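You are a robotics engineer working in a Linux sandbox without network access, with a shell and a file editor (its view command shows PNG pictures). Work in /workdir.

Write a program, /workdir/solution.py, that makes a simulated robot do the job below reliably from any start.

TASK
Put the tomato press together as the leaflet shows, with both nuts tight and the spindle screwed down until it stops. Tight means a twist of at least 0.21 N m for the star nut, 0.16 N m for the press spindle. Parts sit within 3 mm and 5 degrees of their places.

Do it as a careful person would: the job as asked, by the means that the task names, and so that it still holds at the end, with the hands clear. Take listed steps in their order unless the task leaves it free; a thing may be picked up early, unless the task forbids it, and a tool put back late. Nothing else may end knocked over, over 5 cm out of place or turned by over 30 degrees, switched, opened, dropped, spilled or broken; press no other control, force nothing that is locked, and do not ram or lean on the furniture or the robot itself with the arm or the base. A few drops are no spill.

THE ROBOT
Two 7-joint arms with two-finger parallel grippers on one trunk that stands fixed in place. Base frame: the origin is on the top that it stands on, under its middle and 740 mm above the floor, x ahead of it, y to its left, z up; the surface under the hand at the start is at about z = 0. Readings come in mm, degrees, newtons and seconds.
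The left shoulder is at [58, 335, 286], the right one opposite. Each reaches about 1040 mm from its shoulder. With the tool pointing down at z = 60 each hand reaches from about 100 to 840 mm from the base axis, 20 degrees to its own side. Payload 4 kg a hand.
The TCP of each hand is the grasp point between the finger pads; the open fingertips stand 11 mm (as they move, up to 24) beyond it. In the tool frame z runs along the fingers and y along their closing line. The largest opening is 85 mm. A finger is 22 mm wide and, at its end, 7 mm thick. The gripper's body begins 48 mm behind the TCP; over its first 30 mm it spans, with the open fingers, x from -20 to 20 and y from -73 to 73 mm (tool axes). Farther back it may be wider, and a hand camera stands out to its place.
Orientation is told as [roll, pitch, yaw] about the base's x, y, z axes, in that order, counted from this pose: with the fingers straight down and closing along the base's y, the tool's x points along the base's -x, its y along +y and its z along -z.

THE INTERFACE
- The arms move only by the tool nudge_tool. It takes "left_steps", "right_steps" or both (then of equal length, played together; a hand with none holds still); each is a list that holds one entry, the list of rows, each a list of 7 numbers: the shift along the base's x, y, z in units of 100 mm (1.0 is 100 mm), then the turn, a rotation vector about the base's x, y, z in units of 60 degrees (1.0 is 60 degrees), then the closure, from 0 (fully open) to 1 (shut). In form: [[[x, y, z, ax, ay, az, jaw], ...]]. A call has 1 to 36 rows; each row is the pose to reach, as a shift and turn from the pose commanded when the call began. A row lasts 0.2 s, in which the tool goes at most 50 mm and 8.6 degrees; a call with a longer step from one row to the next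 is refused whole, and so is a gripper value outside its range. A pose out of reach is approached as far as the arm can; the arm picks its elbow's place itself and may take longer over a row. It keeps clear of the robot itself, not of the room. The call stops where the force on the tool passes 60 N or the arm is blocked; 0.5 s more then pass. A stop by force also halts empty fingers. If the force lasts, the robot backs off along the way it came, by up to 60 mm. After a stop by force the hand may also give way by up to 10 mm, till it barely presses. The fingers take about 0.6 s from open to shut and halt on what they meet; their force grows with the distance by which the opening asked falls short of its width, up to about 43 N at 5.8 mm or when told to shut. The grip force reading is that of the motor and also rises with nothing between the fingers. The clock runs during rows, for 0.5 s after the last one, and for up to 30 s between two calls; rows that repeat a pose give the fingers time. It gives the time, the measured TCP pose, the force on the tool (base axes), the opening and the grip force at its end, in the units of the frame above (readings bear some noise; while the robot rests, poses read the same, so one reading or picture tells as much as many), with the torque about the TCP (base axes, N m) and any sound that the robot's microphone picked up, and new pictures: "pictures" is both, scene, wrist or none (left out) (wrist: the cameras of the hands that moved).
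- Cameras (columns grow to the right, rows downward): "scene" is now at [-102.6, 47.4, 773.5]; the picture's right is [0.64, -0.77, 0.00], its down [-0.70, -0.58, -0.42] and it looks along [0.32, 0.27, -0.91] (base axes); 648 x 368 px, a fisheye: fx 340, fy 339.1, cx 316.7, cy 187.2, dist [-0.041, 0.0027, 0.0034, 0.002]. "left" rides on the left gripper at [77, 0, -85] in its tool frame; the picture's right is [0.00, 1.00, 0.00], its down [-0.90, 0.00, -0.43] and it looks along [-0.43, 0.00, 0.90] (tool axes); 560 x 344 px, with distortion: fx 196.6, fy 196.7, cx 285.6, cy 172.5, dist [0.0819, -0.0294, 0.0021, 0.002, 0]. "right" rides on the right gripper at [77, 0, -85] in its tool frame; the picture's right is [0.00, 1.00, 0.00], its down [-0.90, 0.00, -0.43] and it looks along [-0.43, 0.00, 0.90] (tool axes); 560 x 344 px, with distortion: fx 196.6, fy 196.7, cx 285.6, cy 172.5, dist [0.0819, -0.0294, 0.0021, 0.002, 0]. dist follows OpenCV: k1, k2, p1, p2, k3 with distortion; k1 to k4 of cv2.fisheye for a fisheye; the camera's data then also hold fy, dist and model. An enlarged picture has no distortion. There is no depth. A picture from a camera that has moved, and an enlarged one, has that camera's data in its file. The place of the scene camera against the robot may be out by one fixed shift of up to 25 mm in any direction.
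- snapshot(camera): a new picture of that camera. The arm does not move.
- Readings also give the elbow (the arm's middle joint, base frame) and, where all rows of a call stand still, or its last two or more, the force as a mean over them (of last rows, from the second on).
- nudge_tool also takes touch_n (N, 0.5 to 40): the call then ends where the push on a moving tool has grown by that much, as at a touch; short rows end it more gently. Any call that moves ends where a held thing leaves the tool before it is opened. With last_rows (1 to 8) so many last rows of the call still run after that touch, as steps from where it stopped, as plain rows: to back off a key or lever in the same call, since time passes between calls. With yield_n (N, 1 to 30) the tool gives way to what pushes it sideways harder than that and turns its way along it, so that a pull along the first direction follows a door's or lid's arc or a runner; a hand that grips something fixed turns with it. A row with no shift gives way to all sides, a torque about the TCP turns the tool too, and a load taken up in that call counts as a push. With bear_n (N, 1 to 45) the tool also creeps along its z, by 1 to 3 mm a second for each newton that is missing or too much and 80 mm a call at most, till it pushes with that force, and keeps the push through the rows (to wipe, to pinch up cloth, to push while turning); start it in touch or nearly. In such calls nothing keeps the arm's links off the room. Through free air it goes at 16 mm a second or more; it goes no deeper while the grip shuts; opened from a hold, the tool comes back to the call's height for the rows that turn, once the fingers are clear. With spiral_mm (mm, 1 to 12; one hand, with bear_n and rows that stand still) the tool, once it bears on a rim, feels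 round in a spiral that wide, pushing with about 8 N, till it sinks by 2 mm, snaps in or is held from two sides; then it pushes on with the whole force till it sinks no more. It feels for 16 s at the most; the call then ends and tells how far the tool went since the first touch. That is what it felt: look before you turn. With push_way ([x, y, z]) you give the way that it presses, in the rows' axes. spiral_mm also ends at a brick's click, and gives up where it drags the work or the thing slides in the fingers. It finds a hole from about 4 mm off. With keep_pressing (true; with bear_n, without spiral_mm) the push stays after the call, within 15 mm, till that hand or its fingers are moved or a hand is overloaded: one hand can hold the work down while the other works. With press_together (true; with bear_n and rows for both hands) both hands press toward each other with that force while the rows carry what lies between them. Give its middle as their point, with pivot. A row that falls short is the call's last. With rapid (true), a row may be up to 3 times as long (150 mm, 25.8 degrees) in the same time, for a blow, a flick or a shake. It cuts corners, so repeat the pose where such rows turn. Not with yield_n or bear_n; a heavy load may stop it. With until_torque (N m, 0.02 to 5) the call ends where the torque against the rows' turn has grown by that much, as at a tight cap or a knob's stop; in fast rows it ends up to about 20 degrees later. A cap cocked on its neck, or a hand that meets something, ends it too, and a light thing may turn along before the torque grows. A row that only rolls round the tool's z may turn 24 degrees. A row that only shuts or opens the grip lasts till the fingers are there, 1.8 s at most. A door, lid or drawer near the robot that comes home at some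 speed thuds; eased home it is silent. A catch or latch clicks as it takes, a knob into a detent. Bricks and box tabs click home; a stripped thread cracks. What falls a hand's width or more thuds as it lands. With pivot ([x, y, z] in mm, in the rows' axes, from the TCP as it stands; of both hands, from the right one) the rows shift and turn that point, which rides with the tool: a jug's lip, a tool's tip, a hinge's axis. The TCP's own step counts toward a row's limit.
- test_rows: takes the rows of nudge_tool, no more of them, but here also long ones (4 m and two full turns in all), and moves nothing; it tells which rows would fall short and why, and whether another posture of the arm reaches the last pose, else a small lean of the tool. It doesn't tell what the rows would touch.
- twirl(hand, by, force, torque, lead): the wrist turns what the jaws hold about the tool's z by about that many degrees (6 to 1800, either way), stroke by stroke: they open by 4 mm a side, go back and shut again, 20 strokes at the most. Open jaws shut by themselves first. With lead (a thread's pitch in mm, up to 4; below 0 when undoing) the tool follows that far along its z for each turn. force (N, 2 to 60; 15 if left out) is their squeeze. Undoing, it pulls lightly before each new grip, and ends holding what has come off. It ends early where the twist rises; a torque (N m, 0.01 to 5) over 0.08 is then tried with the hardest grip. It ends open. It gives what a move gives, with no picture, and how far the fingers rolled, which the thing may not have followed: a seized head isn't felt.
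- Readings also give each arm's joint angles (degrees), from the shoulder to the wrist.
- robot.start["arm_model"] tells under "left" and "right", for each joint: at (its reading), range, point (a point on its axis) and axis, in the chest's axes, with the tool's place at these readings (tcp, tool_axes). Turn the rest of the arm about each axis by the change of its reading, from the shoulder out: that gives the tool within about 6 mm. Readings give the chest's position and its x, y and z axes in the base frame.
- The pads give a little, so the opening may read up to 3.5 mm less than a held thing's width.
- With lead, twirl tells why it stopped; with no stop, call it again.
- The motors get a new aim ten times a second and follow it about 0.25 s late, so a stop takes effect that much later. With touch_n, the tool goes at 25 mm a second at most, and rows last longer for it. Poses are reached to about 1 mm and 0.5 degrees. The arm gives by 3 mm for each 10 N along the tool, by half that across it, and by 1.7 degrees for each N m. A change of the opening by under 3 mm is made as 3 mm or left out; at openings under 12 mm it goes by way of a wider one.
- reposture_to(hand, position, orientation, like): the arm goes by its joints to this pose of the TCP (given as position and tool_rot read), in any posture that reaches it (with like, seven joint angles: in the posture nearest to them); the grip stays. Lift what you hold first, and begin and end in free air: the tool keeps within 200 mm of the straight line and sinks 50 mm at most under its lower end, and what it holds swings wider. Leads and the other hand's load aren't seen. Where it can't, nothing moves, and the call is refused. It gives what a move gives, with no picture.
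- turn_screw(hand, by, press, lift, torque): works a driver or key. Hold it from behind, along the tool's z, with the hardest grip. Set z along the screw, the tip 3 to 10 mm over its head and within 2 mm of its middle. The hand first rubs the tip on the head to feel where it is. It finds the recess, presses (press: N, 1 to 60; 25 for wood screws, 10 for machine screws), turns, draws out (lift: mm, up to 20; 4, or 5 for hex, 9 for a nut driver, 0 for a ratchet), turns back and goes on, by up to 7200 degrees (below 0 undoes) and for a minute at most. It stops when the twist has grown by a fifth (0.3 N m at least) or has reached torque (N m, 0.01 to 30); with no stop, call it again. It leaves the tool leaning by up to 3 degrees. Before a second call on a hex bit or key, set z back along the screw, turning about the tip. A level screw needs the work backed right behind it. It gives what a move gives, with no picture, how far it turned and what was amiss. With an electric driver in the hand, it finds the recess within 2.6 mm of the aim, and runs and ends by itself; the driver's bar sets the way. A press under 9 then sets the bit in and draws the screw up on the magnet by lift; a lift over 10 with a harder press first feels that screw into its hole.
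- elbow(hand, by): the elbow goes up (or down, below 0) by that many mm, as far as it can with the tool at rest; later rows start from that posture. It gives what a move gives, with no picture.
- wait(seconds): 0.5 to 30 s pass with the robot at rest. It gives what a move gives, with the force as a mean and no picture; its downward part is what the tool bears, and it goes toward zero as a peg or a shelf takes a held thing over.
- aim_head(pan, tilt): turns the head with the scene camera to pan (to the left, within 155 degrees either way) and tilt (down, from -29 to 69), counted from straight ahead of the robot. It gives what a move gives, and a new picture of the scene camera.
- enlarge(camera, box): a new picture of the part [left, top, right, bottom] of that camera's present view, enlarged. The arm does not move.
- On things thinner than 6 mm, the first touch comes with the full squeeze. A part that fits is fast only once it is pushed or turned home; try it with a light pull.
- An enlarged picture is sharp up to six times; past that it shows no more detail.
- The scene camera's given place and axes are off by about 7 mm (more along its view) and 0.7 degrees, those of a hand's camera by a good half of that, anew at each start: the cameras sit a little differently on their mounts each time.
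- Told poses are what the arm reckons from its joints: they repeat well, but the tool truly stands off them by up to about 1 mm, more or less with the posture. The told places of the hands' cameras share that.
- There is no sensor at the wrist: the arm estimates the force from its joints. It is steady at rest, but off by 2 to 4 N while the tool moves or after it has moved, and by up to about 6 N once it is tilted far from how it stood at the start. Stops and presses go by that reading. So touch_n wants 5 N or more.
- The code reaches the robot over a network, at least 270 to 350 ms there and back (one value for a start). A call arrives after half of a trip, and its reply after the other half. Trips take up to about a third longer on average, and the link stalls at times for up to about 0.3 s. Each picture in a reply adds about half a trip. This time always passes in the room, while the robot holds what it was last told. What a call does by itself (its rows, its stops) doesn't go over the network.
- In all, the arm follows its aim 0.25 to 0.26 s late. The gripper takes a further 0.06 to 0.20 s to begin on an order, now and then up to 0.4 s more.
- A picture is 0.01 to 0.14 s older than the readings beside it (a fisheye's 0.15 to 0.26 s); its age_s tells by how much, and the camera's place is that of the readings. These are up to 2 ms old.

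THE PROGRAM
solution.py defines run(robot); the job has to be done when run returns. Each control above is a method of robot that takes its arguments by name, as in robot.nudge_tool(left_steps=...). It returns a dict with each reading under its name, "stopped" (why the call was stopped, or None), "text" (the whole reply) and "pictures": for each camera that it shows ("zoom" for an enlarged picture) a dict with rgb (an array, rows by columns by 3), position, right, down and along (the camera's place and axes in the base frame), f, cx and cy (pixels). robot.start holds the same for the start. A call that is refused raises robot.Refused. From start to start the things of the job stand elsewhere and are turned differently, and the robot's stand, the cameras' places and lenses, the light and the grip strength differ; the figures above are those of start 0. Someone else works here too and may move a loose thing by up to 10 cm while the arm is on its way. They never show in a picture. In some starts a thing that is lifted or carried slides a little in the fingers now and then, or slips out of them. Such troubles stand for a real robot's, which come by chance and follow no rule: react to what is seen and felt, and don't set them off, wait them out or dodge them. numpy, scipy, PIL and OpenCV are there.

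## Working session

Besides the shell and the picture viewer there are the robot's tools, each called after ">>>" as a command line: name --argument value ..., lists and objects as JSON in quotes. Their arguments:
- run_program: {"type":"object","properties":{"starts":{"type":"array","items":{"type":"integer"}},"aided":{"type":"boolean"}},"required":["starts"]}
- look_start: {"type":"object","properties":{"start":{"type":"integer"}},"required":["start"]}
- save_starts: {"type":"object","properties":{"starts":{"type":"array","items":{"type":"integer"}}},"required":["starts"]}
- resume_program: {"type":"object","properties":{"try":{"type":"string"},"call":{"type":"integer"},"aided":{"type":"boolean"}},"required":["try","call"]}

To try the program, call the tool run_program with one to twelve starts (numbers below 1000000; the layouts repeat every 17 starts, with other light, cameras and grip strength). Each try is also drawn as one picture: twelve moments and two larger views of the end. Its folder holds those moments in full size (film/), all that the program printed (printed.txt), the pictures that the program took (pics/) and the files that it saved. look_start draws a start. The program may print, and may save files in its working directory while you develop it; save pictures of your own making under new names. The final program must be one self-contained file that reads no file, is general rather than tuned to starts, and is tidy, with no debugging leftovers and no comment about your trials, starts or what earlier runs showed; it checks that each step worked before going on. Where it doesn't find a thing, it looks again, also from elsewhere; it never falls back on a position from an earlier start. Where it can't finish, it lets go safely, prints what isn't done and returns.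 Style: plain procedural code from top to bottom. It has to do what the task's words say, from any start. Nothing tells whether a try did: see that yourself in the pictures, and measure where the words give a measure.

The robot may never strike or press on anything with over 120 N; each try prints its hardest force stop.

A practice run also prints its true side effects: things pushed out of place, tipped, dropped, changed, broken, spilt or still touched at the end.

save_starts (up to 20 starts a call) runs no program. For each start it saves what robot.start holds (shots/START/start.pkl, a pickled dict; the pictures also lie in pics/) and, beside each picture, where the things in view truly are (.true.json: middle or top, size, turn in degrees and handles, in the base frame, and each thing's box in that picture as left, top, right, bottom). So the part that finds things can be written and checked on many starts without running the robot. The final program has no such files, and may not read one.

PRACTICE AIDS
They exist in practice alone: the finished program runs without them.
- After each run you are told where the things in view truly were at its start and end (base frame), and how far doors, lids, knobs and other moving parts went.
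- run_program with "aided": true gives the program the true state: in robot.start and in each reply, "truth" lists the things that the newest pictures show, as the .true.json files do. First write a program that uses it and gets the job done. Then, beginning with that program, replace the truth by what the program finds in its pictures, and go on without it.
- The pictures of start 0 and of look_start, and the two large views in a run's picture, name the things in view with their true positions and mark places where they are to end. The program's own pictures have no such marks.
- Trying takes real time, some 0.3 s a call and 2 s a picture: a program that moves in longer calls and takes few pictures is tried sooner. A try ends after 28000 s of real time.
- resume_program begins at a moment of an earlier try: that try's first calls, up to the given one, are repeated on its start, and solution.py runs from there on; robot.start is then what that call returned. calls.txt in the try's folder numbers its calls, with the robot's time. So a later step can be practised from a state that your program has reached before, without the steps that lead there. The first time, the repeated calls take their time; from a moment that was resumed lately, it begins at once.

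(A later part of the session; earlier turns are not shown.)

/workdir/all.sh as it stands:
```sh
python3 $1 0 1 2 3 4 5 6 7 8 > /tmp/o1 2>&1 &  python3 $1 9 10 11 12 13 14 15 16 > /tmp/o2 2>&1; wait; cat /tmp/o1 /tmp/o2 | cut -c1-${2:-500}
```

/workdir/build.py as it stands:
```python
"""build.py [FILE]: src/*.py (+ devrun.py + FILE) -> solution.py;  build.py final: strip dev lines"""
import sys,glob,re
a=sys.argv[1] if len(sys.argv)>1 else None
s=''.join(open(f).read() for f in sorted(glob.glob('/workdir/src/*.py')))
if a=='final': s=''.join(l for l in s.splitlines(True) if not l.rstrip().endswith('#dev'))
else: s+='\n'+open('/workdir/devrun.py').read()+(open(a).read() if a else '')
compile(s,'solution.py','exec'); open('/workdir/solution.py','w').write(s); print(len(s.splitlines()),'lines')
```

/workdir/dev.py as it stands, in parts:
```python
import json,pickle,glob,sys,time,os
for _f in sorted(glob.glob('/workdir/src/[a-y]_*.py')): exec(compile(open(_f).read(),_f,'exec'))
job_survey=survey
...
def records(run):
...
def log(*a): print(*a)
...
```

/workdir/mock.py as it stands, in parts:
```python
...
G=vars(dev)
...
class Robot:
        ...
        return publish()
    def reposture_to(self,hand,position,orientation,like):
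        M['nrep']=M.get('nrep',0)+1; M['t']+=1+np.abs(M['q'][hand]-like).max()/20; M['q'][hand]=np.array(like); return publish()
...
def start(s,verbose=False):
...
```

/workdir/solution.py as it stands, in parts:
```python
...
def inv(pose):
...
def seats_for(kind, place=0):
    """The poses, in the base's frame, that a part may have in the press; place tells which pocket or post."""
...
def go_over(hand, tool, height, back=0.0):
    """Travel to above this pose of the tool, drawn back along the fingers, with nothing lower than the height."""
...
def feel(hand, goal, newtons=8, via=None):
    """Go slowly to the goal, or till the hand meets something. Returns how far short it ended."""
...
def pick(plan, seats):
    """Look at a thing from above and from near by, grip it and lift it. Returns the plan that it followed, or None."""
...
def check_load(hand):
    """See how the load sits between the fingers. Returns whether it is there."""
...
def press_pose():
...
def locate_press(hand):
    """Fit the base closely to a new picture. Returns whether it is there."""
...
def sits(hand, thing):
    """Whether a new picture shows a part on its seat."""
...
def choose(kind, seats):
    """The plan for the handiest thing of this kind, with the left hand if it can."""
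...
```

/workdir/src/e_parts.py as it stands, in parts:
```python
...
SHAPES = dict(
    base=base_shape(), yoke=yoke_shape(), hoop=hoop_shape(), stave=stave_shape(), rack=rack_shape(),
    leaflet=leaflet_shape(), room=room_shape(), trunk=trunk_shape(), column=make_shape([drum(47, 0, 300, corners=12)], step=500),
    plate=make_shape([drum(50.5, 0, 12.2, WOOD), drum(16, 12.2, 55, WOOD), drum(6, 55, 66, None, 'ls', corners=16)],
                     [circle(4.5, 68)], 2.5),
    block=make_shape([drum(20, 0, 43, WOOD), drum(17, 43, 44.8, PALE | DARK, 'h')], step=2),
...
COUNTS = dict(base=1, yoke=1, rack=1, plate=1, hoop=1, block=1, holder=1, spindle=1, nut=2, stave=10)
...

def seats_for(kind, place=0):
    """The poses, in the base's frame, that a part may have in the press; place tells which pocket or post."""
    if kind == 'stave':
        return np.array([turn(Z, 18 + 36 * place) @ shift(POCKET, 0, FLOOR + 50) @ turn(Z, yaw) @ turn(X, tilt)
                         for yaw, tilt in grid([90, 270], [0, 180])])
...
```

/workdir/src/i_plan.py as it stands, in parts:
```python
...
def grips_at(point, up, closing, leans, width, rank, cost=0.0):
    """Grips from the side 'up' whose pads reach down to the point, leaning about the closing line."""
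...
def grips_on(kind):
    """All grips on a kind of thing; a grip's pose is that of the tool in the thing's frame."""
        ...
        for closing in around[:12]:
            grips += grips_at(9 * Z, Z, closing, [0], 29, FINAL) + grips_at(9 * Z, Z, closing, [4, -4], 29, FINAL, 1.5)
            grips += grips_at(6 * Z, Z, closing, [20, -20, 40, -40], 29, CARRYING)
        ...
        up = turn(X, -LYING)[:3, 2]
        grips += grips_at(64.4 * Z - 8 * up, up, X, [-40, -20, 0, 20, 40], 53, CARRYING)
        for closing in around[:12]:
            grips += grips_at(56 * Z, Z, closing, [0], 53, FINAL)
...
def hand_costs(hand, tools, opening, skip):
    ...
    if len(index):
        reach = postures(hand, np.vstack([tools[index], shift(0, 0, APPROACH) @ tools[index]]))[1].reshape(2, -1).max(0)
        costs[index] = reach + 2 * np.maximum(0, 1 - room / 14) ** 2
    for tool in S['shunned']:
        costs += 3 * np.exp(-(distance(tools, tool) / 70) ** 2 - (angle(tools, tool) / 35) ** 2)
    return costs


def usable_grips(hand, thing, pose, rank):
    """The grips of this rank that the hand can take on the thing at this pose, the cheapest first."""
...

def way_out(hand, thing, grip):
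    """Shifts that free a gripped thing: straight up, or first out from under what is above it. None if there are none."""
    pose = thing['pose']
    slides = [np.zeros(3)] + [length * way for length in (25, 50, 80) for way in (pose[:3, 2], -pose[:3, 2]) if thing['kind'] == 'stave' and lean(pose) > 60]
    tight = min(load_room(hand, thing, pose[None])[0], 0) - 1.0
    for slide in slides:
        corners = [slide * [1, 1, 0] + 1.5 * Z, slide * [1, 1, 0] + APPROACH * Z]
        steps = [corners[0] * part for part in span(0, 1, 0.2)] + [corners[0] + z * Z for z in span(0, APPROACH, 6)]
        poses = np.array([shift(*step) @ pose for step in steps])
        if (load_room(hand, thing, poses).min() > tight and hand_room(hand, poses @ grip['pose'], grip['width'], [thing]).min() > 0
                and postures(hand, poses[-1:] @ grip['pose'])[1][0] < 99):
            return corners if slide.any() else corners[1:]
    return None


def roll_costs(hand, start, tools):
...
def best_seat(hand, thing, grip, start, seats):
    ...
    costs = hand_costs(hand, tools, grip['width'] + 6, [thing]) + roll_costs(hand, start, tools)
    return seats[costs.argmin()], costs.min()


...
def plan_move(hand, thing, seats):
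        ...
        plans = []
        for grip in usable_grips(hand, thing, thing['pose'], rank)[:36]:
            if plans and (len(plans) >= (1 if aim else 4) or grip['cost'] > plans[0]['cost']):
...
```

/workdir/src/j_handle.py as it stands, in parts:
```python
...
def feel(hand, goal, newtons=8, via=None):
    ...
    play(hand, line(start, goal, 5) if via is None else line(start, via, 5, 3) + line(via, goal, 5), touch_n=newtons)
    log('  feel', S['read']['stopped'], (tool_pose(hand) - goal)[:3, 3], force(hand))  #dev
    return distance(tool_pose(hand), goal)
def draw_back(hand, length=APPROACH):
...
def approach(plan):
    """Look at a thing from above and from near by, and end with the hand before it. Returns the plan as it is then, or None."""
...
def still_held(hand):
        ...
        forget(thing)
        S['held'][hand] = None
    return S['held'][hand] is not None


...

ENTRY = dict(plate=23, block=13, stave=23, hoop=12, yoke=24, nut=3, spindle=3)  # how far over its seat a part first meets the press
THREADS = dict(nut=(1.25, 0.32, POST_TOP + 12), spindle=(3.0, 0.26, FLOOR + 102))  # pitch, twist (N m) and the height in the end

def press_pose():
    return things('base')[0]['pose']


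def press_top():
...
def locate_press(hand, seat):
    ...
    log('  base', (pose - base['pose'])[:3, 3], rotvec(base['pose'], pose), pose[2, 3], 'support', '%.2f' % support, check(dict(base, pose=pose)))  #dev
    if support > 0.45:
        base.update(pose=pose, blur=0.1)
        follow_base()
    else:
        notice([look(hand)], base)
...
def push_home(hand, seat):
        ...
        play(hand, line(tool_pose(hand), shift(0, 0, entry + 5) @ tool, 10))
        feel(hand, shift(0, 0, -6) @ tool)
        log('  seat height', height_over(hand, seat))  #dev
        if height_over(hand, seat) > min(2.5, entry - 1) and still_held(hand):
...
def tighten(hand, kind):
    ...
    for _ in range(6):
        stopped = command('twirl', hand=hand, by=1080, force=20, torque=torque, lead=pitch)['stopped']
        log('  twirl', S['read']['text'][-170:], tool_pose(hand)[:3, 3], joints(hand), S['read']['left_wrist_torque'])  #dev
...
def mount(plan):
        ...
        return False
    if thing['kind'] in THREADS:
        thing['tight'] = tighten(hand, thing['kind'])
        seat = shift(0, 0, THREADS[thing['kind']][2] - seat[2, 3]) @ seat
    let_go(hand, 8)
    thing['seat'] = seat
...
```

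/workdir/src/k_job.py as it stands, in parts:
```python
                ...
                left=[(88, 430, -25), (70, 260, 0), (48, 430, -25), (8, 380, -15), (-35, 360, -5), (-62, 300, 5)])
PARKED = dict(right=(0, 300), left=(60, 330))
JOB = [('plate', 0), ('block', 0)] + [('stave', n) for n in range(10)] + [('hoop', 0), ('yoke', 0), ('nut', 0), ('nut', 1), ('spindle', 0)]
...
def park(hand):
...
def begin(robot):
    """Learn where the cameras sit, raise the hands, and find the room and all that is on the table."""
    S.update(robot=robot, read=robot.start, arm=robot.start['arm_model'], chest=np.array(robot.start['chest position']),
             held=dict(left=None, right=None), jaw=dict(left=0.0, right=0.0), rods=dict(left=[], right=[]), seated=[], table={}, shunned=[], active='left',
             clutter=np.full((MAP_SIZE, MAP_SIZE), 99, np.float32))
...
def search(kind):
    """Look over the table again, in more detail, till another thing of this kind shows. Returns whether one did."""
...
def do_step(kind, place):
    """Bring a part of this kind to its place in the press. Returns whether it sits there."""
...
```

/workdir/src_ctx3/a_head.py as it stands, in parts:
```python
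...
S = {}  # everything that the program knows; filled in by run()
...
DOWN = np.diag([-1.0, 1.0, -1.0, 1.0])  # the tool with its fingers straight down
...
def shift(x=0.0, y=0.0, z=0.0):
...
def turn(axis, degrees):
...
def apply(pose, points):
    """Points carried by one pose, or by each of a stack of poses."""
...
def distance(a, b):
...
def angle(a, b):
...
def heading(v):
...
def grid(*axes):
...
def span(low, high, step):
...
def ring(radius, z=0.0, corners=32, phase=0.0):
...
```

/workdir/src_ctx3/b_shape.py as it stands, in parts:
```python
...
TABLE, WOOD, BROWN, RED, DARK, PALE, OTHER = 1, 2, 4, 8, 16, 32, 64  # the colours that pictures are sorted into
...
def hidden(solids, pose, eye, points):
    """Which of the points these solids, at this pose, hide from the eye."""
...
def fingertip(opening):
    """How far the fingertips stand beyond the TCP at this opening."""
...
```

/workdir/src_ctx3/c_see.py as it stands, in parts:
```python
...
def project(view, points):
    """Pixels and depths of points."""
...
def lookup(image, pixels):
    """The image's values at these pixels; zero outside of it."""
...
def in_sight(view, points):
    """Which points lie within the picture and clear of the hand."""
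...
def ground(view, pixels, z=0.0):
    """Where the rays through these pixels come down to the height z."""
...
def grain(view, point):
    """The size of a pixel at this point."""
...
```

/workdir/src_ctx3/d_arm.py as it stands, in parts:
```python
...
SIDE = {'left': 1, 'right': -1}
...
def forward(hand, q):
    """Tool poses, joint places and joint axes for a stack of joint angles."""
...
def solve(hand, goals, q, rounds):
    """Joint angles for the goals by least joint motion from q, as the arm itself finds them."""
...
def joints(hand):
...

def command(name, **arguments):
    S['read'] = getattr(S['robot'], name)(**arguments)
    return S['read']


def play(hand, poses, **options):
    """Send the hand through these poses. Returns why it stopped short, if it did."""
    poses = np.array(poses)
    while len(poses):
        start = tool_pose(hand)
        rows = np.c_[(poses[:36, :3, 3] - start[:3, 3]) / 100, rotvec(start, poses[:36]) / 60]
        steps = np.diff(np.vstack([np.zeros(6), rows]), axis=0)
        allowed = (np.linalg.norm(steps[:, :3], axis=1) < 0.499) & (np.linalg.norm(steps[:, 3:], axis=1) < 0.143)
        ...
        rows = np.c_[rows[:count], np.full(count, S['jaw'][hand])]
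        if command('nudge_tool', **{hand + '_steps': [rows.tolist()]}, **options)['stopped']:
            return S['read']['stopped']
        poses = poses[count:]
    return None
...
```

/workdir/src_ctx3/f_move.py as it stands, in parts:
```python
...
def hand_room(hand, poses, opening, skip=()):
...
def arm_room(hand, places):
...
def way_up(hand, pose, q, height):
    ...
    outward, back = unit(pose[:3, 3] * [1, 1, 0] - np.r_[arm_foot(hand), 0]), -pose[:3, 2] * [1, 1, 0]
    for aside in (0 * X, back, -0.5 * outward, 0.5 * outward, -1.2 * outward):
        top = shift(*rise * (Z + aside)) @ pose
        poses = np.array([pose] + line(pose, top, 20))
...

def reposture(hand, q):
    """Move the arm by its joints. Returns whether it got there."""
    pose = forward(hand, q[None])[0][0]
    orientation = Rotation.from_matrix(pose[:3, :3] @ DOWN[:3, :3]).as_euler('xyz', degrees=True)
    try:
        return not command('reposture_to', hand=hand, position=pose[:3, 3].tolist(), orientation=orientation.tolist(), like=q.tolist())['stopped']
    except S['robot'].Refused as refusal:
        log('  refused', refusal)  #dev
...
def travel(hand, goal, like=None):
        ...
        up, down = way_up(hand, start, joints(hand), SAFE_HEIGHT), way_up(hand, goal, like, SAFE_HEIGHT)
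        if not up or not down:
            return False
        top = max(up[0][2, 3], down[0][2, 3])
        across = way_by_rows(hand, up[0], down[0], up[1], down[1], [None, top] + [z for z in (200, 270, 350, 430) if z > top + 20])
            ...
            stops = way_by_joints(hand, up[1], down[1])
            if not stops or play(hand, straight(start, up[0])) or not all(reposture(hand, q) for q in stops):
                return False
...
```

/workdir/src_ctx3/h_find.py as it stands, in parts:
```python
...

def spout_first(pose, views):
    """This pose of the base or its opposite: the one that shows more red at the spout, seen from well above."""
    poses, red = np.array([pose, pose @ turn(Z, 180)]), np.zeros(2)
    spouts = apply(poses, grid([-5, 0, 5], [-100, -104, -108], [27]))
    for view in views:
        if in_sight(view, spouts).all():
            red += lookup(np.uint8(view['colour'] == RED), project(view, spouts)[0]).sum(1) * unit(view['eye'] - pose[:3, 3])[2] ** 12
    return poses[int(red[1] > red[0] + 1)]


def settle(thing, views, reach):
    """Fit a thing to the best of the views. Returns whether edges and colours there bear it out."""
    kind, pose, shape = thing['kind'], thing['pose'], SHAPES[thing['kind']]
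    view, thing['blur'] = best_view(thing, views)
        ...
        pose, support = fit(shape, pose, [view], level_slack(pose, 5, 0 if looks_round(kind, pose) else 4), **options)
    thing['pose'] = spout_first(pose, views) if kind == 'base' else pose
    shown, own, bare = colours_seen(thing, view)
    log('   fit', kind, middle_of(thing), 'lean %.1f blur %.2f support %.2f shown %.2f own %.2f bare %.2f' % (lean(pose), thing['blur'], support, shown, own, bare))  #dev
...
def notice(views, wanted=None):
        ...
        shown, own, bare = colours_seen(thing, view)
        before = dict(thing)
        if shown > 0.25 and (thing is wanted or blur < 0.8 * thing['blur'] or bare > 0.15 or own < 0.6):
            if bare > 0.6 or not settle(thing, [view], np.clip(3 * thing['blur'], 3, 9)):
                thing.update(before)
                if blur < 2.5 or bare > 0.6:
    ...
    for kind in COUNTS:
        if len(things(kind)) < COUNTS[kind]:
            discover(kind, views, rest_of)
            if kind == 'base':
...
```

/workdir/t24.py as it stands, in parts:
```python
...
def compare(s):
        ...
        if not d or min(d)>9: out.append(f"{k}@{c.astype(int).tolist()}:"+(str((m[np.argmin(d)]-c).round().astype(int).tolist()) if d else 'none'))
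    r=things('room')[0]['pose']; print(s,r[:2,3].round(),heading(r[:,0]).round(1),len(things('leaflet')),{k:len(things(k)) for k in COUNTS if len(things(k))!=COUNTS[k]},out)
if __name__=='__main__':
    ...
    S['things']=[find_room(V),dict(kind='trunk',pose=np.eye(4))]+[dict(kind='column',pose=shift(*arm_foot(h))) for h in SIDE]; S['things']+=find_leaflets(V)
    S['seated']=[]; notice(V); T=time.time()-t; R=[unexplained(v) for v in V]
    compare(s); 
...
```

```bash
cd /workdir && for s in 0 10 1; do python3 t34.py $s > /tmp/v$s.txt; grep -n -B3 -A5 -m1 "NO travel\|NO go_over" /tmp/v$s.txt | cut -c1-260; echo; done
```

```text
78-350   gap 32 [0. 0. 0.] [-0. -0.  0.]
79-351   lifted 32 [0. 0. 0.] [0.0, 0.0, 0.0]
80-359   feel None [-0. -0.  0.] [0. 0. 0.]
81:   NO go_over left [ 54. 566.  27.  13.  30. 156.] 128.0 40.0
82-   NO go_over left [ 54. 566.  27.  13.  30. 156.] 128.0 40.0
83-   NO go_over left [ 54. 566.  27.  13.  30. 156.] 128.0 40.0
84-   NO go_over left [ 54. 566.  27.  13.  30. 156.] 128.0 40.0
85-   NO go_over left [ 54. 566.  27.  13.  30. 156.] 128.0 40.0
86-   NO go_over left [ 54. 566.  27.  13.  30. 156.] 128.0 40.0

72-303   feel None [-0. -0.  0.] [0. 0. 0.]
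73-303   seat height -6.0
74-STEP stave 6
75:   NO go_over left [ 97. 542.  27.   0.  33.  -0.] 128.0 40.0
76-   NO go_over left [ 97. 542.  27.   0.  33.  -0.] 128.0 40.0
77-   NO go_over left [ 97. 542.  27.   0.  33.  -0.] 128.0 40.0
78-   NO go_over left [ 97. 542.  27.   0.  33.  -0.] 128.0 40.0
79-   NO go_over left [ 97. 542.  27.   0.  33.  -0.] 128.0 40.0
80-   NO go_over left [ 97. 542.  27.   0.  33.  -0.] 128.0 40.0

67-307   feel None [-0. -0.  0.] [0. 0. 0.]
68-307   seat height -6.0
69-STEP stave 4
70:   NO go_over left [ 35. 538.  27.   1.  33.  -2.] 128.0 40.0
71-   NO go_over left [ 35. 538.  27.   1.  33.  -2.] 128.0 40.0
72-   NO go_over left [ 35. 538.  27.   1.  33.  -2.] 128.0 40.0
73-   NO go_over left [ 35. 538.  27.   1.  33.  -2.] 128.0 40.0
74-   NO go_over left [ 35. 538.  27.   1.  33.  -2.] 128.0 40.0
75-   NO go_over left [ 35. 538.  27.   1.  33.  -2.] 128.0 40.0
```

```bash
cd /workdir && cat > t38.py <<'E'
from mock import *
start(10); tool=from_polar('left',[[97,542,27,0,33,0]])[0]
q,c=postures('left',tool[None]); print(q,c)
near=tool@shift(0,0,-40); q2,m,pl=solve('left',near,q,4); print(q2,m,arm_room('left',pl),pl[0])
print(np.array(S['arm']['left']['range']))
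for r in (150,177,200,230): 
  for z in (135,142,200):
    q,c=postures('left',from_polar('left',[[60,r,z,0,0,0]])); print(r,z,q,c)
E
python3 t38.py
```

```text
[[-96.77  77.16   1.48  29.94  -1.21 105.91   0.54]] [0.89]
[[-96.95  82.99   1.91  14.    -1.72 115.     0.33]] [25.19] [27.56] [[  59.8   329.8   157.4 ]
 [  54.44  329.15  285.7 ]
 [  22.93  535.63  311.44]
 [   4.01  743.78  336.91]
 [ -16.4   949.74  311.44]
 [ -29.81 1054.03  298.52]
 [ -18.7   966.04  156.54]]
[[-175.  175.]
 [-126.  126.]
 [-175.  175.]
 [   2.  145.]
 [-175.  175.]
 [-117.  117.]
 [-175.  175.]]
150 135 [[-62.64  -4.18  -1.98 143.    -0.25  34.98   0.87]] [999.]
150 142 [[-62.5   -5.44  -1.81 143.    -0.28  37.12   0.93]] [999.]
150 200 [[-61.72 -14.38  -0.9  140.15  -0.27  54.23   1.  ]] [0.84]
177 135 [[-61.97   0.37  -1.55 143.     0.02  33.79   0.41]] [999.]
177 142 [[-61.86  -0.93  -1.41 143.    -0.04  35.92   0.49]] [999.]
177 200 [[-61.56  -9.9   -0.94 137.25  -0.2   52.66   0.76]] [0.74]
200 135 [[-61.39   3.51  -1.06 142.69   0.12  33.81   0.24]] [0.92]
200 142 [[-61.4    2.23  -1.06 141.89   0.07  35.89   0.29]] [0.9]
200 200 [[-61.43  -6.34  -0.94 134.54  -0.13  51.8    0.58]] [0.65]
230 135 [[-61.2    7.12  -0.96 138.29   0.21  34.6    0.08]] [0.78]
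230 142 [[-61.22   5.96  -0.97 137.56   0.17  36.49   0.13]] [0.75]
230 200 [[-61.28  -1.99  -0.92 130.73  -0.04  51.26   0.39]] [0.52]
```

```bash
cd /workdir && cat > ed.py <<'E'
def sub(f,a,b,n=1):
    f='/workdir/src/'+f+'.py' if '.' not in f else f
    s=open(f).read(); assert s.count(a)>=1,(f,a); open(f,'w').write(s.replace(a,b) if n==0 else s.replace(a,b,n))
def redo(f,name,text):
    """replace the top-level function 'name' in file f by text"""
    import re
    f='/workdir/src/'+f+'.py'; s=open(f).read(); a=s.index('def '+name+'(')
    m=re.search(r'\n\n\n(?=\S)',s[a:]); b=a+m.start()+1 if m else len(s)
    open(f,'w').write(s[:a]+text.strip('\n')+'\n'+s[b:])
E
python3 - <<'E'
from ed import *
sub('i_plan',"""        reach = postures(hand, np.vstack([tools[index], shift(0, 0, APPROACH) @ tools[index]]))[1].reshape(2, -1).max(0)
""","""        poses = np.vstack([tools[index], shift(0, 0, APPROACH) @ tools[index], tools[index] @ shift(0, 0, -APPROACH)])
        reach = postures(hand, poses)[1].reshape(3, -1).max(0)
""")
sub('i_plan',"""    for tool in S['shunned']:
        costs += 3 * np.exp(-(distance(tools, tool) / 70) ** 2 - (angle(tools, tool) / 35) ** 2)
    return costs
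""","""    failures = sum(np.exp(-(distance(tools, tool) / 70) ** 2 - (angle(tools, tool) / 35) ** 2) for tool in S['shunned'])
    return np.where(failures > 1.9, 999, costs + 3 * failures)
""")
sub('i_plan',"grips_at(9 * Z, Z, closing, [0], 29, FINAL) + grips_at(9 * Z, Z, closing, [4, -4], 29, FINAL, 1.5)","[grip for a in (0, 3, -3, 6, -6) for grip in grips_at(10 * Z, Z, closing, [a], 29, FINAL, abs(a) / 2)]")
sub('i_plan',"""    return seats[costs.argmin()], costs.min()
""","""    if thing['kind'] in THREADS:
        costs += postures(hand, shift(0, 0, THREADS[thing['kind']][2] - seats[0, 2, 3]) @ tools)[1]
    return seats[costs.argmin()], costs.min()
""")
sub('i_plan',"usable_grips(hand, thing, thing['pose'], rank)[:36]","usable_grips(hand, thing, thing['pose'], rank)[:12 if aim else None]")
s=open('src/j_handle.py').read()
i=s.index('ENTRY = dict'); j=s.index('\n\n\ndef press_pose'); blk=s[i:j]
open('src/j_handle.py','w').write(s[:i]+s[j+3:])
sub('e_parts',"\n\ndef seats_for","\n"+blk+"\n\n\ndef seats_for")
E
time sh all.sh t34.py 600 | grep -n "FAIL\|short"
```

```text
8:7 cpu 33 t 289 rep 15 pl48 bl27 st61 st79/sL2/sL1/sL st33/sL1FAIL[[589, 280, 5], [442, -101, 50]] st0FAIL[[442, -101, 50], [496, 674, 5]] st0FAIL[[496, 674, 5], [628, 785, 5]] st0FAIL[[628, 785, 5], [688, 400, 5]] st0FAIL[[688, 400, 5], [658, 535, 5]] st0FAIL[[658, 535, 5], [836, 578, 5]] st0FAIL[[836, 578, 5], [713, 557, 5]] st0FAIL[[713, 557, 5]] ho0FAIL[[115, 188, 8]] yo0FAIL[[654, 433, 32]] nu0FAIL[[516, 221, 11], [325, 63, 11]] nu0FAIL[[325, 63, 11]] sp0/search/search/searchFAIL[[172, 392, 18]]
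9:8 cpu 7 t 914 rep 23 pl28 bl30 st27 st27 st60 st53 st78/sL2/sL1/sL st61 st62 st80/sL2/sL1/sL st60 st0/search/search/searchFAIL[] ho27 yo27 nu88/nL1/nL nu68 sp99
14:13 cpu 10 t 1003 rep 26 pl38 bl41 st59 st58 st64 st78/sL2/sL1/sL st56 st73/sL2/sL1/sL st77/sL2/sL1/sL st57 st65 st76/drag/sL1/sL ho26 yo49/yL1/yL nu73 nu71 sp0/search/search/searchFAIL[[424, 343, 18]]
15:14 cpu 11 t 1030 rep 21 pl31 bl28 st61 st59 st59 st82/sL2/sL1/sL st56 st73/sL2/sL1/sL st77/sL2/sL1/sL st80/sL2/sL1/sL st58 st78/drag/sL1/sL ho54/hL1/hL yo27 nu69 nu0/search/search/searchFAIL[] sp98
17:16 cpu 8 t 957 rep 23 pl28 bl74/bL1/bL st32 st28 st59 st61 st85/sL2/sL1/sL st66 st78/sL2/sL1/sL st76/sL2/sL1/sL st82/sL2/sL1/sL st59 ho27 yo26 nu68 nu68 sp0/search/search/searchFAIL[[96, 21, 18]]
real	2m21.311s
user	3m49.982s
sys	0m0.121s
```

```bash
cd /workdir && cat /tmp/o1 /tmp/o2 | cut -c1-330 | sed 's#/sL2/sL1/sL#+#g' ; for s in 7; do python3 t34.py $s > /tmp/v$s.txt; grep -n -B6 -A7 -m1 "NO travel\|NO go_over" /tmp/v$s.txt | cut -c1-260; echo; done
```

```text
0 cpu 21 t 1160 rep 29 pl58/pL1/pL bl32 st31 st64 st58 st56 st75+ st60 st58 st55 st87+ st131/drag/drag/drag+ ho54/hL1/hL yo58/yL1/yL nu72 nu66 sp105
1 cpu 14 t 1142 rep 32 pl48 bl28 st30 st31 st58 st74+ st82+ st68 st117/yL1+ st85+ st72/drag/sL1/sL st83+ ho27 yo29 nu94/nL1/nL nu70 sp105
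2 cpu 10 t 1060 rep 30 pl52 bl29 st33 st83+ st59 st63 st85+ st62 st54 st60 st59 st61 ho52/hL1/hL yo27 nu69 nu65 sp108
3 cpu 13 t 1101 rep 15 pl28 bl25 st34 st66 st54 st83+ st55 st75+ st78+ st55 st117/yL1+ st74/drag/sL1/sL ho27 yo30 nu96/nL1/nL nu64 sp101
4 cpu 16 t 1178 rep 42 pl56/pL1/pL bl34 st42 st71 st80+ st79+ st64 st67 st56 st82+ st65 st89+ ho67/hL/hL yo28 nu70 nu65 sp123/sL1/sL1/sL
5 cpu 10 t 1108 rep 35 pl36 bl29 st67 st59 st63 st53 st64 st93+ st54 st77+ st57 st103/yL1+ ho29 yo33 nu71 nu66 sp113/sR1/sL
6 cpu 15 t 1103 rep 28 pl28 bl51/bL1/bL st65 st64 st58 st58 st54 st56 st80+ st83+ st67 st83+ ho29 yo27 nu92/nL1/nL nu68 sp99
7 cpu 33 t 289 rep 15 pl48 bl27 st61 st79+ st33/sL1FAIL[[589, 280, 5], [442, -101, 50]] st0FAIL[[442, -101, 50], [496, 674, 5]] st0FAIL[[496, 674, 5], [628, 785, 5]] st0FAIL[[628, 785, 5], [688, 400, 5]] st0FAIL[[688, 400, 5], [658, 535, 5]] st0FAIL[[658, 535, 5], [836, 578, 5]] st0FAIL[[836, 578, 5], [713, 557, 5]] st
8 cpu 7 t 914 rep 23 pl28 bl30 st27 st27 st60 st53 st78+ st61 st62 st80+ st60 st0/search/search/searchFAIL[] ho27 yo27 nu88/nL1/nL nu68 sp99
9 cpu 8 t 1023 rep 23 pl30 bl24 st31 st59 st56 st54 st56 st100/sL2+ st56 st73+ st58 st60 ho54/hL1/hL yo38 nu69 nu64 sp98
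10 cpu 7 t 875 rep 23 pl31 bl28 st38 st29 st27 st27 st30 st55 st74+ st58 st56 st60 ho52/hL1/hL yo26 nu66 nu67 sp112
11 cpu 10 t 1074 rep 17 pl34 bl28 st57 st56 st83+ st55 st57 st87+ st59 st78+ st55 st78/drag/sL1/sL ho47/hL1/hL yo26 nu70 nu65 sp98
12 cpu 12 t 1125 rep 26 pl29 bl32 st65 st60 st56 st57 st67 st83+ st54 st53 st108/yL1+ st60 ho49/hL1/hL yo27 nu87/nL1/nL nu67 sp131/sR1/sL
13 cpu 10 t 1003 rep 26 pl38 bl41 st59 st58 st64 st78+ st56 st73+ st77+ st57 st65 st76/drag/sL1/sL ho26 yo49/yL1/yL nu73 nu71 sp0/search/search/searchFAIL[[424, 343, 18]]
14 cpu 11 t 1030 rep 21 pl31 bl28 st61 st59 st59 st82+ st56 st73+ st77+ st80+ st58 st78/drag/sL1/sL ho54/hL1/hL yo27 nu69 nu0/search/search/searchFAIL[] sp98
15 cpu 10 t 1031 rep 28 pl49 bl28 st66 st56 st61 st57 st76+ st74+ st76+ st59 st58 st75/drag/sL1/sL ho27 yo27 nu69 nu66 sp66
16 cpu 8 t 957 rep 23 pl28 bl74/bL1/bL st32 st28 st59 st61 st85+ st66 st78+ st76+ st82+ st59 ho27 yo26 nu68 nu68 sp0/search/search/searchFAIL[[96, 21, 18]]
55-271  pick stave left [ 262. -135.    5.] aim 1 lean 33.0 open 43 
56-273   feel None [-0.  0.  0.] [0. 0. 0.]
57-274   gap 32 [0. 0. 0.] [-0.  0.  0.]
58-276   lifted 32 [0. 0. 0.] [0.0, 0.0, 0.0]
59-   NO way_by_rows left [ -64.  522.  155.  -27.   19. -126.] [-54. 546. 205.  55.  14. -76.] [ 49.  55.  -7.  57. -17.  93. 139.] [ 83.  61.  19.  52.  31. 100.  57.] [None, np.float64(204.57229292597654), 270, 350, 430]
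60-   NO way_by_joints left [ 49.  55.  -7.  57. -17.  93. 139.] [ 83.  61.  19.  52.  31. 100.  57.]
61:   NO travel left [-54. 546. 205.  55.  14. -76.] [ 83.  61.  19.  52.  31. 100.  57.]
62-   NO go_over left [-54. 546.  77.  55.  14. -76.] 128.0
63-286   feel None [-0.  0. -0.] [0. 0. 0.]
64-   NO way_up left [-54. 568.  97.  57.  -6. -96.] [96. 65. 33. 73. 26. 67. 60.] 128.0
65-   NO travel left [-48. 576. 150.   0.  -0. -12.] [49. 44.  0. 71. -0. 65. 12.]
66-   NO go_over left [-48. 576. 103.   0.  -0. -12.] 128.0 40.0
67-   NO way_up left [-54. 568.  97.  57.  -6. -96.] [96. 65. 33. 73. 26. 67. 60.] 128.0
68-   NO travel left [-48. 576. 150.   0.  -0. 168.] [  51.   44.    5.   71.   -4.   66. -166.]
```

```bash
cd /workdir && df -h . | tail -1 && python3 - <<'E'
from ed import *
sub('f_move',"""    for aside in (0 * X, back, -0.5 * outward, 0.5 * outward, -1.2 * outward):
""","""    across = np.cross(Z, outward)
    for aside in (0 * X, back, -0.5 * outward, 0.5 * outward, 0.6 * across, -0.6 * across, 2 * back, -1.2 * outward, 1.2 * outward):
""")
sub('f_move',"""        if not up or not down:
            return False
""","""        if not up:
            draw_back(hand)
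        if not up or not down:
            log('  no way', 'up' if not up else 'down', to_polar(hand, start), to_polar(hand, goal))  #dev
            return False
""")
sub('f_move',"""            if not stops or play(hand""","""            log('  by joints', stops and len(stops), joints(hand).round(), like.round())  #dev
            if not stops or play(hand""")
redo('f_move','reposture','''
def reposture(hand, q):
    """Move the arm by its joints. Returns whether it got there."""
    pose = forward(hand, q[None])[0][0]
    orientation = Rotation.from_matrix(pose[:3, :3] @ DOWN[:3, :3]).as_euler('xyz', degrees=True)
    return not command('reposture_to', hand=hand, position=pose[:3, 3].tolist(), orientation=orientation.tolist(), like=q.tolist())
''')
redo('d_arm','command','''
def command(name, **arguments):
    """Work one of the robot's controls. Returns why it stopped short or was refused, if so."""
    try:
        S['read'] = getattr(S['robot'], name)(**arguments)
    except S['robot'].Refused as refusal:
        log('  REFUSED', name, refusal)  #dev
        return str(refusal)
    if S['read']['stopped'] and 'as was asked' not in S['read']['stopped']: log('  STOPPED', name, S['read']['stopped'])  #dev
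    if 'sound' in S['read']['text'] or 'heard' in S['read']['text']: log('  SOUND', S['read']['text'][-200:])  #dev
    return S['read']['stopped']
''')
sub('d_arm',"""        if command('nudge_tool', **{hand + '_steps': [rows.tolist()]}, **options)['stopped']:
            return S['read']['stopped']
""","""        stopped = command('nudge_tool', **{hand + '_steps': [rows.tolist()]}, **options)
        if stopped:
            return stopped
""")
sub('j_handle',"torque=torque, lead=pitch)['stopped']","torque=torque, lead=pitch)")
sub('j_handle',"""  feel', S['read']['stopped'],""","""  feel', (S['read']['stopped'] or '')[:17],""")
sub('j_handle',"""        S['held'][hand] = None
    return S['held'][hand] is not None""","""        S['held'][hand] = None
        notice([look(hand)])
    return S['held'][hand] is not None""")
sub('k_job',"right=(0, 300)","right=(-30, 270)")
sub('i_plan',"""        grips += grips_at(64.4 * Z - 8 * up, up, X, [-40, -20, 0, 20, 40], 53, CARRYING)
""","""        level = (grips_at(64.4 * Z - 8 * up, up, X, [-40, -20, 0, 20, 40], 53, CARRYING)
                 + grips_at(33 * Z - 9 * up, up, X, [-40, -20, 0, 20, 40], 12, CARRYING, 1))
        grips += [dict(grip, pose=turn(Z, a) @ grip['pose'], cost=grip['cost'] + abs(a) / 25) for grip in level for a in (0, 24, -24)]
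""")
redo('h_find','spout_first','''
def spout_first(pose, views):
    """This pose of the base or its opposite: the one with the spout where red has shown, till staves are in the press."""
    body = [solid for n, solid in enumerate(SHAPES['base']['solids']) if n != 2]
    for view in views if len(S['seated']) < 3 else []:
        for side in (1, -1):
            spots = apply(pose, side * grid([-5, 0, 5], [-100, -104, -108], [0]) + 27 * Z)
            pixels = project(view, spots)[0]
            shown = in_sight(view, spots) & ~hidden(body, pose, view['eye'], ground(view, pixels))
            red, bare = (lookup(np.uint8(view['colour'] == colour), pixels)[shown].sum() for colour in (RED, TABLE))
            S['spout'] = S['spout'] - side * pose[:3, 1] * (float(red) - bare) / max(grain(view, spots[0]), 1)
    return pose @ turn(Z, 180 * (S['spout'] @ pose[:3, 1] > 0))
''')
sub('h_find',"""    thing['pose'] = spout_first(pose, views) if kind == 'base' else pose
""","""    thing['pose'] = spout_first(pose, views) if kind == 'base' and support > 0.35 else pose
""")
sub('h_find',"""        before = dict(thing)
        if shown > 0.25 and (thing is wanted or blur < 0.8 * thing['blur'] or bare > 0.15 or own < 0.6):
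""","""        before = dict(thing)
        doubt = (blur < 0.8 * thing['blur'] or bare > 0.15 or own < 0.6) and not (thing['kind'] == 'base' and S['seated'])
        if shown > 0.25 and (thing is wanted or doubt):
""")
sub('h_find',"""        if len(things(kind)) < COUNTS[kind]:
            discover(""","""        if len(things(kind)) < COUNTS[kind] and (kind == 'base' or things('base') or not S['seated']):
            discover(""")
sub('k_job',"shunned=[], active='left',","shunned=[], active='left', spout=np.zeros(3),")
sub('j_handle',"""    if support > 0.45:
        base.update(pose=pose, blur=0.1)
""","""    if support > 0.45:
        sort_colours(view)
        base.update(pose=spout_first(pose, [view]), blur=0.1)
""")
sub('t24.py',"S['seated']=[]; notice","S['seated']=[]; S['spout']=np.zeros(3); notice")
sub('t24.py',"print(s,r[:2,3]","print(s,S.get('spout'),r[:2,3]")
E
python3 t24.py 0 1 2 3 4 5 6 7 8 > /tmp/p1 & python3 t24.py 9 10 11 12 13 14 15 16 > /tmp/p2; wait; cat /tmp/p1 /tmp/p2 | cut -c1-250;  sh all.sh t34.py 600 | sed 's#/sL2/sL1/sL#+#g' | grep  "FAIL\|short"
```

```text
/dev/vda        252G  2.0G   80G   3% /
0 [-10.39   1.02  -0.  ] [ -94. 1200.] 0.1 2 {'yoke': 0} ['stave@[315, 952, 10]:[0, -6, 8]', 'yoke@[197, 1166, 32]:none']
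1 [-2.89  2.92  0.  ] [554. 965.] -45.0 1 {} ['stave@[716, 390, 14]:[7, 0, -9]']
2 [-16.98  16.73  -0.  ] [482. 961.] -45.3 1 {} []
3 [-17.83  18.02   0.  ] [541. 904.] -44.4 1 {} []
4 [-17.38  17.18   0.  ] [410. 890.] -45.1 1 {} ['stave@[419, 399, 30]:[2, -1, -12]']
5 [-13.88  -0.11   0.  ] [ -86. 1119.] -0.3 2 {} []
6 [0.2  9.12 0.  ] [ -95. 1069.] 0.1 2 {} []
7 [-16.56  16.64   0.  ] [545. 965.] -44.8 1 {} []
8 [-13.08  -0.12  -0.  ] [ -90. 1073.] 0.0 2 {'stave': 9} ['stave@[310, 771, 5]:[6, -21, 0]', 'stave@[317, 740, 15]:[-1, 10, -10]']
9 [-19.03  -0.18   0.  ] [ -94. 1166.] -0.0 2 {} ['stave@[131, 969, 5]:[-3, -11, 13]', 'stave@[111, 873, 5]:[-2, -5, 12]']
10 [-11.39  -2.39   0.  ] [ -92. 1173.] 0.1 2 {} []
11 [-19.81  -0.03  -0.  ] [ -94. 1069.] -0.0 2 {} ['stave@[421, 824, 10]:[0, -7, 8]']
12 [-16.9    0.07  -0.  ] [ -95. 1168.] 0.2 2 {'nut': 1} ['nut@[52, 445, 11]:[71, 134, 0]']
13 [ 0.68  9.7  -0.  ] [ -91. 1213.] -0.0 2 {} ['stave@[203, 1143, 5]:[-1, -11, 0]', 'stave@[53, 858, 5]:[2, -11, 15]']
14 [-21.54   0.11   0.  ] [ -89. 1163.] -0.2 2 {'nut': 1} []
15 [-15.82  15.7    0.  ] [483. 962.] -45.4 1 {'holder': 0} []
16 [-3.2   3.21  0.  ] [551. 960.] -45.2 1 {} []
8 cpu 9 t 914 rep 25 pl28 bl30 st27 st27 st60 st53 st78+ st61 st62 st80+ st60 st0/search/search/searchFAIL[] ho27 yo27 nu88/nL1/nL nu68 sp99
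14 cpu 12 t 1030 rep 23 pl31 bl28 st61 st59 st59 st82+ st56 st73+ st77+ st80+ st58 st78/drag/sL1/sL ho54/hL1/hL yo27 nu69 nu0/search/search/searchFAIL[] sp98
16 cpu 8 t 957 rep 25 pl28 bl74/bL1/bL st32 st28 st59 st61 st85+ st66 st78+ st76+ st82+ st59 ho27 yo26 nu68 nu68 sp0/search/search/searchFAIL[[96, 21, 18]]
```

```bash
cd /workdir && cat > t38.py <<'E'
from mock import *
start(16); th=things('spindle')[0]; print(th['pose'])
for k in ('hoop','plate','block'): forget(things(k)[0])
for h in SIDE:
  for g in grips_on('spindle'):
    if g['rank']!=CARRYING: continue
    T=th['pose']@g['pose']; op=g['width']+6
    r=[hand_room(h,(T@shift(0,0,-b))[None],op,[th])[0] for b in (0,40)]
    if min(r)>-2: print(h,g['width'],to_polar(h,T).round(),np.round(r,1),postures(h,np.array([T,T@shift(0,0,-40)]))[1], round(T[2,1],2),apply(T,grid([-11, 11], [-op / 2, op / 2], [fingertip(op)]))[:,2].min().round(1))
print([ (g['cost'],way_out('left',th,g)) for g in usable_grips('left',th,th['pose'],CARRYING)])
E
python3 t38.py
```

```text
[[ -0.89   0.14  -0.44 111.84]
 [ -0.46  -0.28   0.84 -10.03]
 [  0.     0.95   0.32   6.27]
 [  0.     0.     0.     1.  ]]
left 12 [-82. 325.  34. -14.  38.  20.] [1.2 3. ] [0.11 0.  ] 0.0 7.8
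left 12 [-82. 317.  33. -29.  10.  22.] [ 5. 18.] [0.03 0.  ] 0.39 4.8
left 12 [ -82.  325.   34.  -14.   38. -160.] [1.2 3. ] [0.9  0.78] -0.0 7.8
left 12 [ -82.  317.   33.  -29.   10. -158.] [ 5. 18.] [999. 999.] -0.39 4.8
right 12 [  83.  341.   34.   23.  -33. -146.] [1.2 3. ] [999. 999.] 0.0 7.8
right 12 [  82.  350.   33.   31.   -1. -141.] [ 5. 18.] [0.16 0.09] 0.39 4.8
right 12 [ 83. 341.  34.  23. -33.  34.] [1.2 3. ] [999. 999.] -0.0 7.8
right 12 [ 82. 350.  33.  31.  -1.  39.] [ 5. 18.] [0.16 0.09] -0.39 4.8
[(np.float64(3.344814940881998), None)]
```

```bash
cd /workdir && python3 - <<'E'
from ed import *
redo('i_plan','way_out','''
def way_out(hand, thing, grip):
    """Shifts that free a gripped thing: straight up, or first out from under what is above it. None if there are none."""
    pose = thing['pose']
    ways = ring(1.0, 0, 8, heading(pose[:3, 2]))[[0, 4, 2, 6, 1, 3, 5, 7]]
    tight = min(load_room(hand, thing, pose[None])[0], 0) - 1.0
    for slide in [np.zeros(3), *(25 * ways), *(50 * ways[:2]), *(80 * ways[:2])]:
        corners = [slide + 1.5 * Z, slide + APPROACH * Z]
        steps = [corners[0] * part for part in span(0, 1, 0.2)] + [corners[0] + z * Z for z in span(0, APPROACH, 6)]
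        poses = np.array([shift(*step) @ pose for step in steps])
        if (load_room(hand, thing, poses).min() > tight and hand_room(hand, poses @ grip['pose'], grip['width'], [thing]).min() > 0
                and postures(hand, poses[-1:] @ grip['pose'])[1][0] < 99):
            return corners if slide.any() else corners[1:]
    return None
''')
E
cat > x4.py <<'E'
def run(robot):
    import traceback
    begin(robot)
    for kind,place in JOB:
        log('STEP',kind,place,'cpu',round(time.process_time()))
        try: ok=do_step(kind,place)
        except Exception: log(traceback.format_exc()); ok=False
        if not ok:
            print('FAIL',kind,place); log('FAIL',kind,place)
            if S['held']['left'] or S['held']['right'] or kind=='yoke': break
    park(S['active'])
E
sh all.sh t34.py 600 | sed 's#/sL2/sL1/sL#+#g' | cut -c1-250; python3 build.py x4.py
```

```text
0 cpu 26 t 1160 rep 31 pl58/pL1/pL bl32 st31 st64 st58 st56 st75+ st60 st58 st55 st87+ st131/drag/drag/drag+ ho54/hL1/hL yo58/yL1/yL nu72 nu66 sp105
1 cpu 18 t 1142 rep 34 pl48 bl28 st30 st31 st58 st74+ st82+ st68 st117/yL1+ st85+ st72/drag/sL1/sL st83+ ho27 yo29 nu94/nL1/nL nu70 sp105
2 cpu 13 t 1060 rep 32 pl52 bl29 st33 st83+ st59 st63 st85+ st62 st54 st60 st59 st61 ho52/hL1/hL yo27 nu69 nu65 sp108
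3 cpu 17 t 1097 rep 15 pl28 bl25 st34 st66 st54 st83+ st55 st75+ st78+ st55 st117/yL1+ st74/drag/sL1/sL ho27 yo30 nu96/nL1/nL nu64 sp96
4 cpu 20 t 1178 rep 44 pl56/pL1/pL bl34 st42 st71 st80+ st79+ st64 st67 st56 st82+ st65 st89+ ho67/hL/hL yo28 nu70 nu65 sp123/sL1/sL1/sL
5 cpu 12 t 1096 rep 36 pl36 bl29 st67 st59 st63 st53 st64 st93+ st54 st77+ st57 st103/yL1+ ho29 yo33 nu71 nu66 sp101
6 cpu 18 t 1103 rep 30 pl28 bl51/bL1/bL st65 st64 st58 st58 st54 st56 st80+ st83+ st67 st83+ ho29 yo27 nu92/nL1/nL nu68 sp99
7 cpu 20 t 1167 rep 37 pl48 bl27 st61 st82+ st58 st56 st76+ st66 st56 st120/yL1+ st106/drag+ st78/drag/sL1/sL ho55/hL1/hL yo30 nu70 nu67 sp71
8 cpu 9 t 914 rep 25 pl28 bl30 st27 st27 st60 st53 st78+ st61 st62 st80+ st60 st0/search/search/searchFAIL[] ho27 yo27 nu88/nL1/nL nu68 sp99
9 cpu 11 t 1023 rep 25 pl30 bl24 st31 st59 st56 st54 st55 st100/sL2+ st56 st73+ st58 st60 ho54/hL1/hL yo38 nu69 nu64 sp98
10 cpu 8 t 875 rep 25 pl31 bl28 st38 st29 st27 st27 st30 st55 st74+ st58 st56 st60 ho52/hL1/hL yo26 nu66 nu67 sp112
11 cpu 10 t 1055 rep 21 pl34 bl28 st57 st56 st83+ st55 st57 st68 st59 st78+ st55 st78/drag/sL1/sL ho47/hL1/hL yo26 nu70 nu65 sp98
12 cpu 13 t 1103 rep 28 pl29 bl32 st65 st60 st56 st57 st67 st56 st78+ st57 st54 st101/yL1+ ho59/hL1/hL yo27 nu87/nL1/nL nu67 sp112
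13 cpu 14 t 1099 rep 32 pl38 bl41 st59 st58 st64 st78+ st56 st73+ st77+ st57 st65 st76/drag/sL1/sL ho26 yo49/yL1/yL nu73 nu71 sp97
14 cpu 15 t 1030 rep 23 pl31 bl28 st61 st59 st59 st82+ st56 st73+ st77+ st80+ st58 st78/drag/sL1/sL ho54/hL1/hL yo27 nu69 nu0/search/search/searchFAIL[] sp98
15 cpu 13 t 1031 rep 30 pl49 bl28 st66 st56 st61 st57 st76+ st74+ st76+ st59 st58 st75/drag/sL1/sL ho27 yo27 nu69 nu66 sp66
16 cpu 11 t 1058 rep 28 pl28 bl74/bL1/bL st32 st28 st59 st61 st85+ st66 st78+ st76+ st82+ st59 ho27 yo26 nu68 nu68 sp101
1951 lines
```

```bash
cd /workdir && python3 - <<'E'
from ed import *
sub('j_handle',"feel(hand, shift(0, 0, -6) @ tool)\n","feel(hand, shift(0, 0, -18 if thing['kind'] == 'spindle' else -6) @ tool)\n")
E
cat > x4.py <<'E'
class Late(BaseException): pass
_command=command
def command(name,**k):
    if S['read']['t']>LIMIT: raise Late()
    return _command(name,**k)
LIMIT=1950
def run(robot):
    import traceback
    try:
        begin(robot)
        for kind,place in JOB:
            log('STEP',kind,place,'cpu',round(time.process_time()))
            try: ok=do_step(kind,place)
            except Exception: log(traceback.format_exc()); ok=False
            if not ok:
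                print('FAIL',kind,place); log('FAIL',kind,place)
                if S['held']['left'] or S['held']['right'] or kind=='yoke': break
        park(S['active'])
    except Late: print('late')
E
cat > t39.py <<'E'
import mock,dev
from mock import *
real={k:G[k] for k in ('look','notice','check_load','locate_press','sits','search')}
start(9,True); G.update(real); G['keep']=lambda *a:None
R=records('012_start9'); p=R[12]; pic=dict(p,rgb=cv2.imdecode(p['rgb'],1))
S['camera']=dict(left=p['camera'],right=p['camera']); S['table']=p['table']; S['spout']=np.zeros(3)
S['robot'].start=pickle.load(open('shots/9/start.pkl','rb'))
def enl(camera,box):
    assert 0<=box[0]<box[2]<=560 and 0<=box[1]<box[3]<=344,box
    print(box); return dict(pictures=dict(zoom=pic))
S['robot'].enlarge=enl
plan=choose('plate',seats_for('plate'))
G['notice']=lambda *a:None
plan=approach(plan); pick(plan); G['notice']=real['notice']
print(check_load('left'))
seat=seats_for('plate')[0]; go_over('left',press_pose()@seat@inv(plan['thing']['grip']),130)
base=dict(things('base')[0]); print(locate_press('left',seat))
if not things('base'): S['things'].append(base)
plan['thing']['seat']=seat; print(sits('left',plan['thing']))
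print(search('nut'))
E
python3 t39.py 2>&1 | tail -32 | cut -c1-150; python3 build.py x4.py; python3 -m pyflakes solution.py
```

```text
53    fit stave [437.5 213.1  17.5] lean 84.6 blur 2.09 support 0.52 shown 1.00 own 1.00 bare 0.00
53    new stave score 0.30
[0, 0, 560, 344]
[122, 5, 304, 116]
[122, 80, 304, 191]
[265, 5, 446, 116]
[265, 80, 446, 191]
55    fit stave [438.  214.7   5. ] lean 90.0 blur 2.15 support 0.38 shown 1.00 own 0.00 bare 0.00
55    gone stave [437.5 213.1  17.5] shown 1.00 own 0.00 bare 0.00
55    fit holder [347.9 237.1  17.5] lean 0.0 blur 2.18 support 0.54 shown 1.00 own 0.00 bare 0.00
55    gone holder [350.5 239.9  17.5] shown 1.00 own 0.00 bare 0.00
55    fit base [349.2 201.7  56. ] lean 0.0 blur 2.03 support 0.26 shown 0.97 own 1.00 bare 0.00
55    fit base [296.6  97.5  56. ] lean 0.0 blur 2.13 support 0.28 shown 0.94 own 1.00 bare 0.00
55    fit base [337.1 187.   56. ] lean 0.0 blur 2.03 support 0.26 shown 0.97 own 1.00 bare 0.00
55    fit base [352.5 121.7  56. ] lean 0.0 blur 1.95 support 0.35 shown 0.97 own 1.00 bare 0.00
55    new base score 0.23
55    fit plate [549.  346.6  33. ] lean 0.0 blur 2.89 support 0.32 shown 0.80 own 0.84 bare 0.16
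55    fit hoop [183.2 416.5   8. ] lean 0.0 blur 252.76 support 0.63 shown 0.10 own 1.00 bare 0.00
55    fit hoop [220.1 553.1   8. ] lean 0.0 blur 41.48 support 0.26 shown 0.25 own 1.00 bare 0.00
55    fit hoop [240.6 578.8   8. ] lean 0.0 blur 21.14 support 0.41 shown 0.35 own 0.71 bare 0.29
55    fit hoop [183.7 440.2   8. ] lean 0.0 blur 113.05 support 0.54 shown 0.15 own 1.00 bare 0.00
55    fit spindle [ 95.2 402.4  17.9] lean 71.6 blur 26.01 support 0.45 shown 0.32 own 0.50 bare 0.00
55    fit spindle [96.7  6.3 17.9] lean 71.6 blur 2.25 support 0.41 shown 1.00 own 1.00 bare 0.00
55    new spindle score 0.28
55    fit nut [493.2 256.5  11. ] lean 0.0 blur 2.39 support 0.35 shown 0.93 own 0.79 bare 0.07
55    fit nut [ 90.9 405.4  11. ] lean 0.0 blur 9.48 support 0.41 shown 0.53 own 1.00 bare 0.00
55    new nut score 0.22
55    fit nut [-23.4 288.1  11. ] lean 0.0 blur 14.19 support 0.54 shown 0.50 own 0.88 bare 0.00
55    new nut score 0.17
55    fit stave [560.2 329.5   5. ] lean 90.0 blur 2.15 support 0.60 shown 1.00 own 1.00 bare 0.00
55    new stave score 0.36
True
1959 lines
python3.13: No module named pyflakes
```

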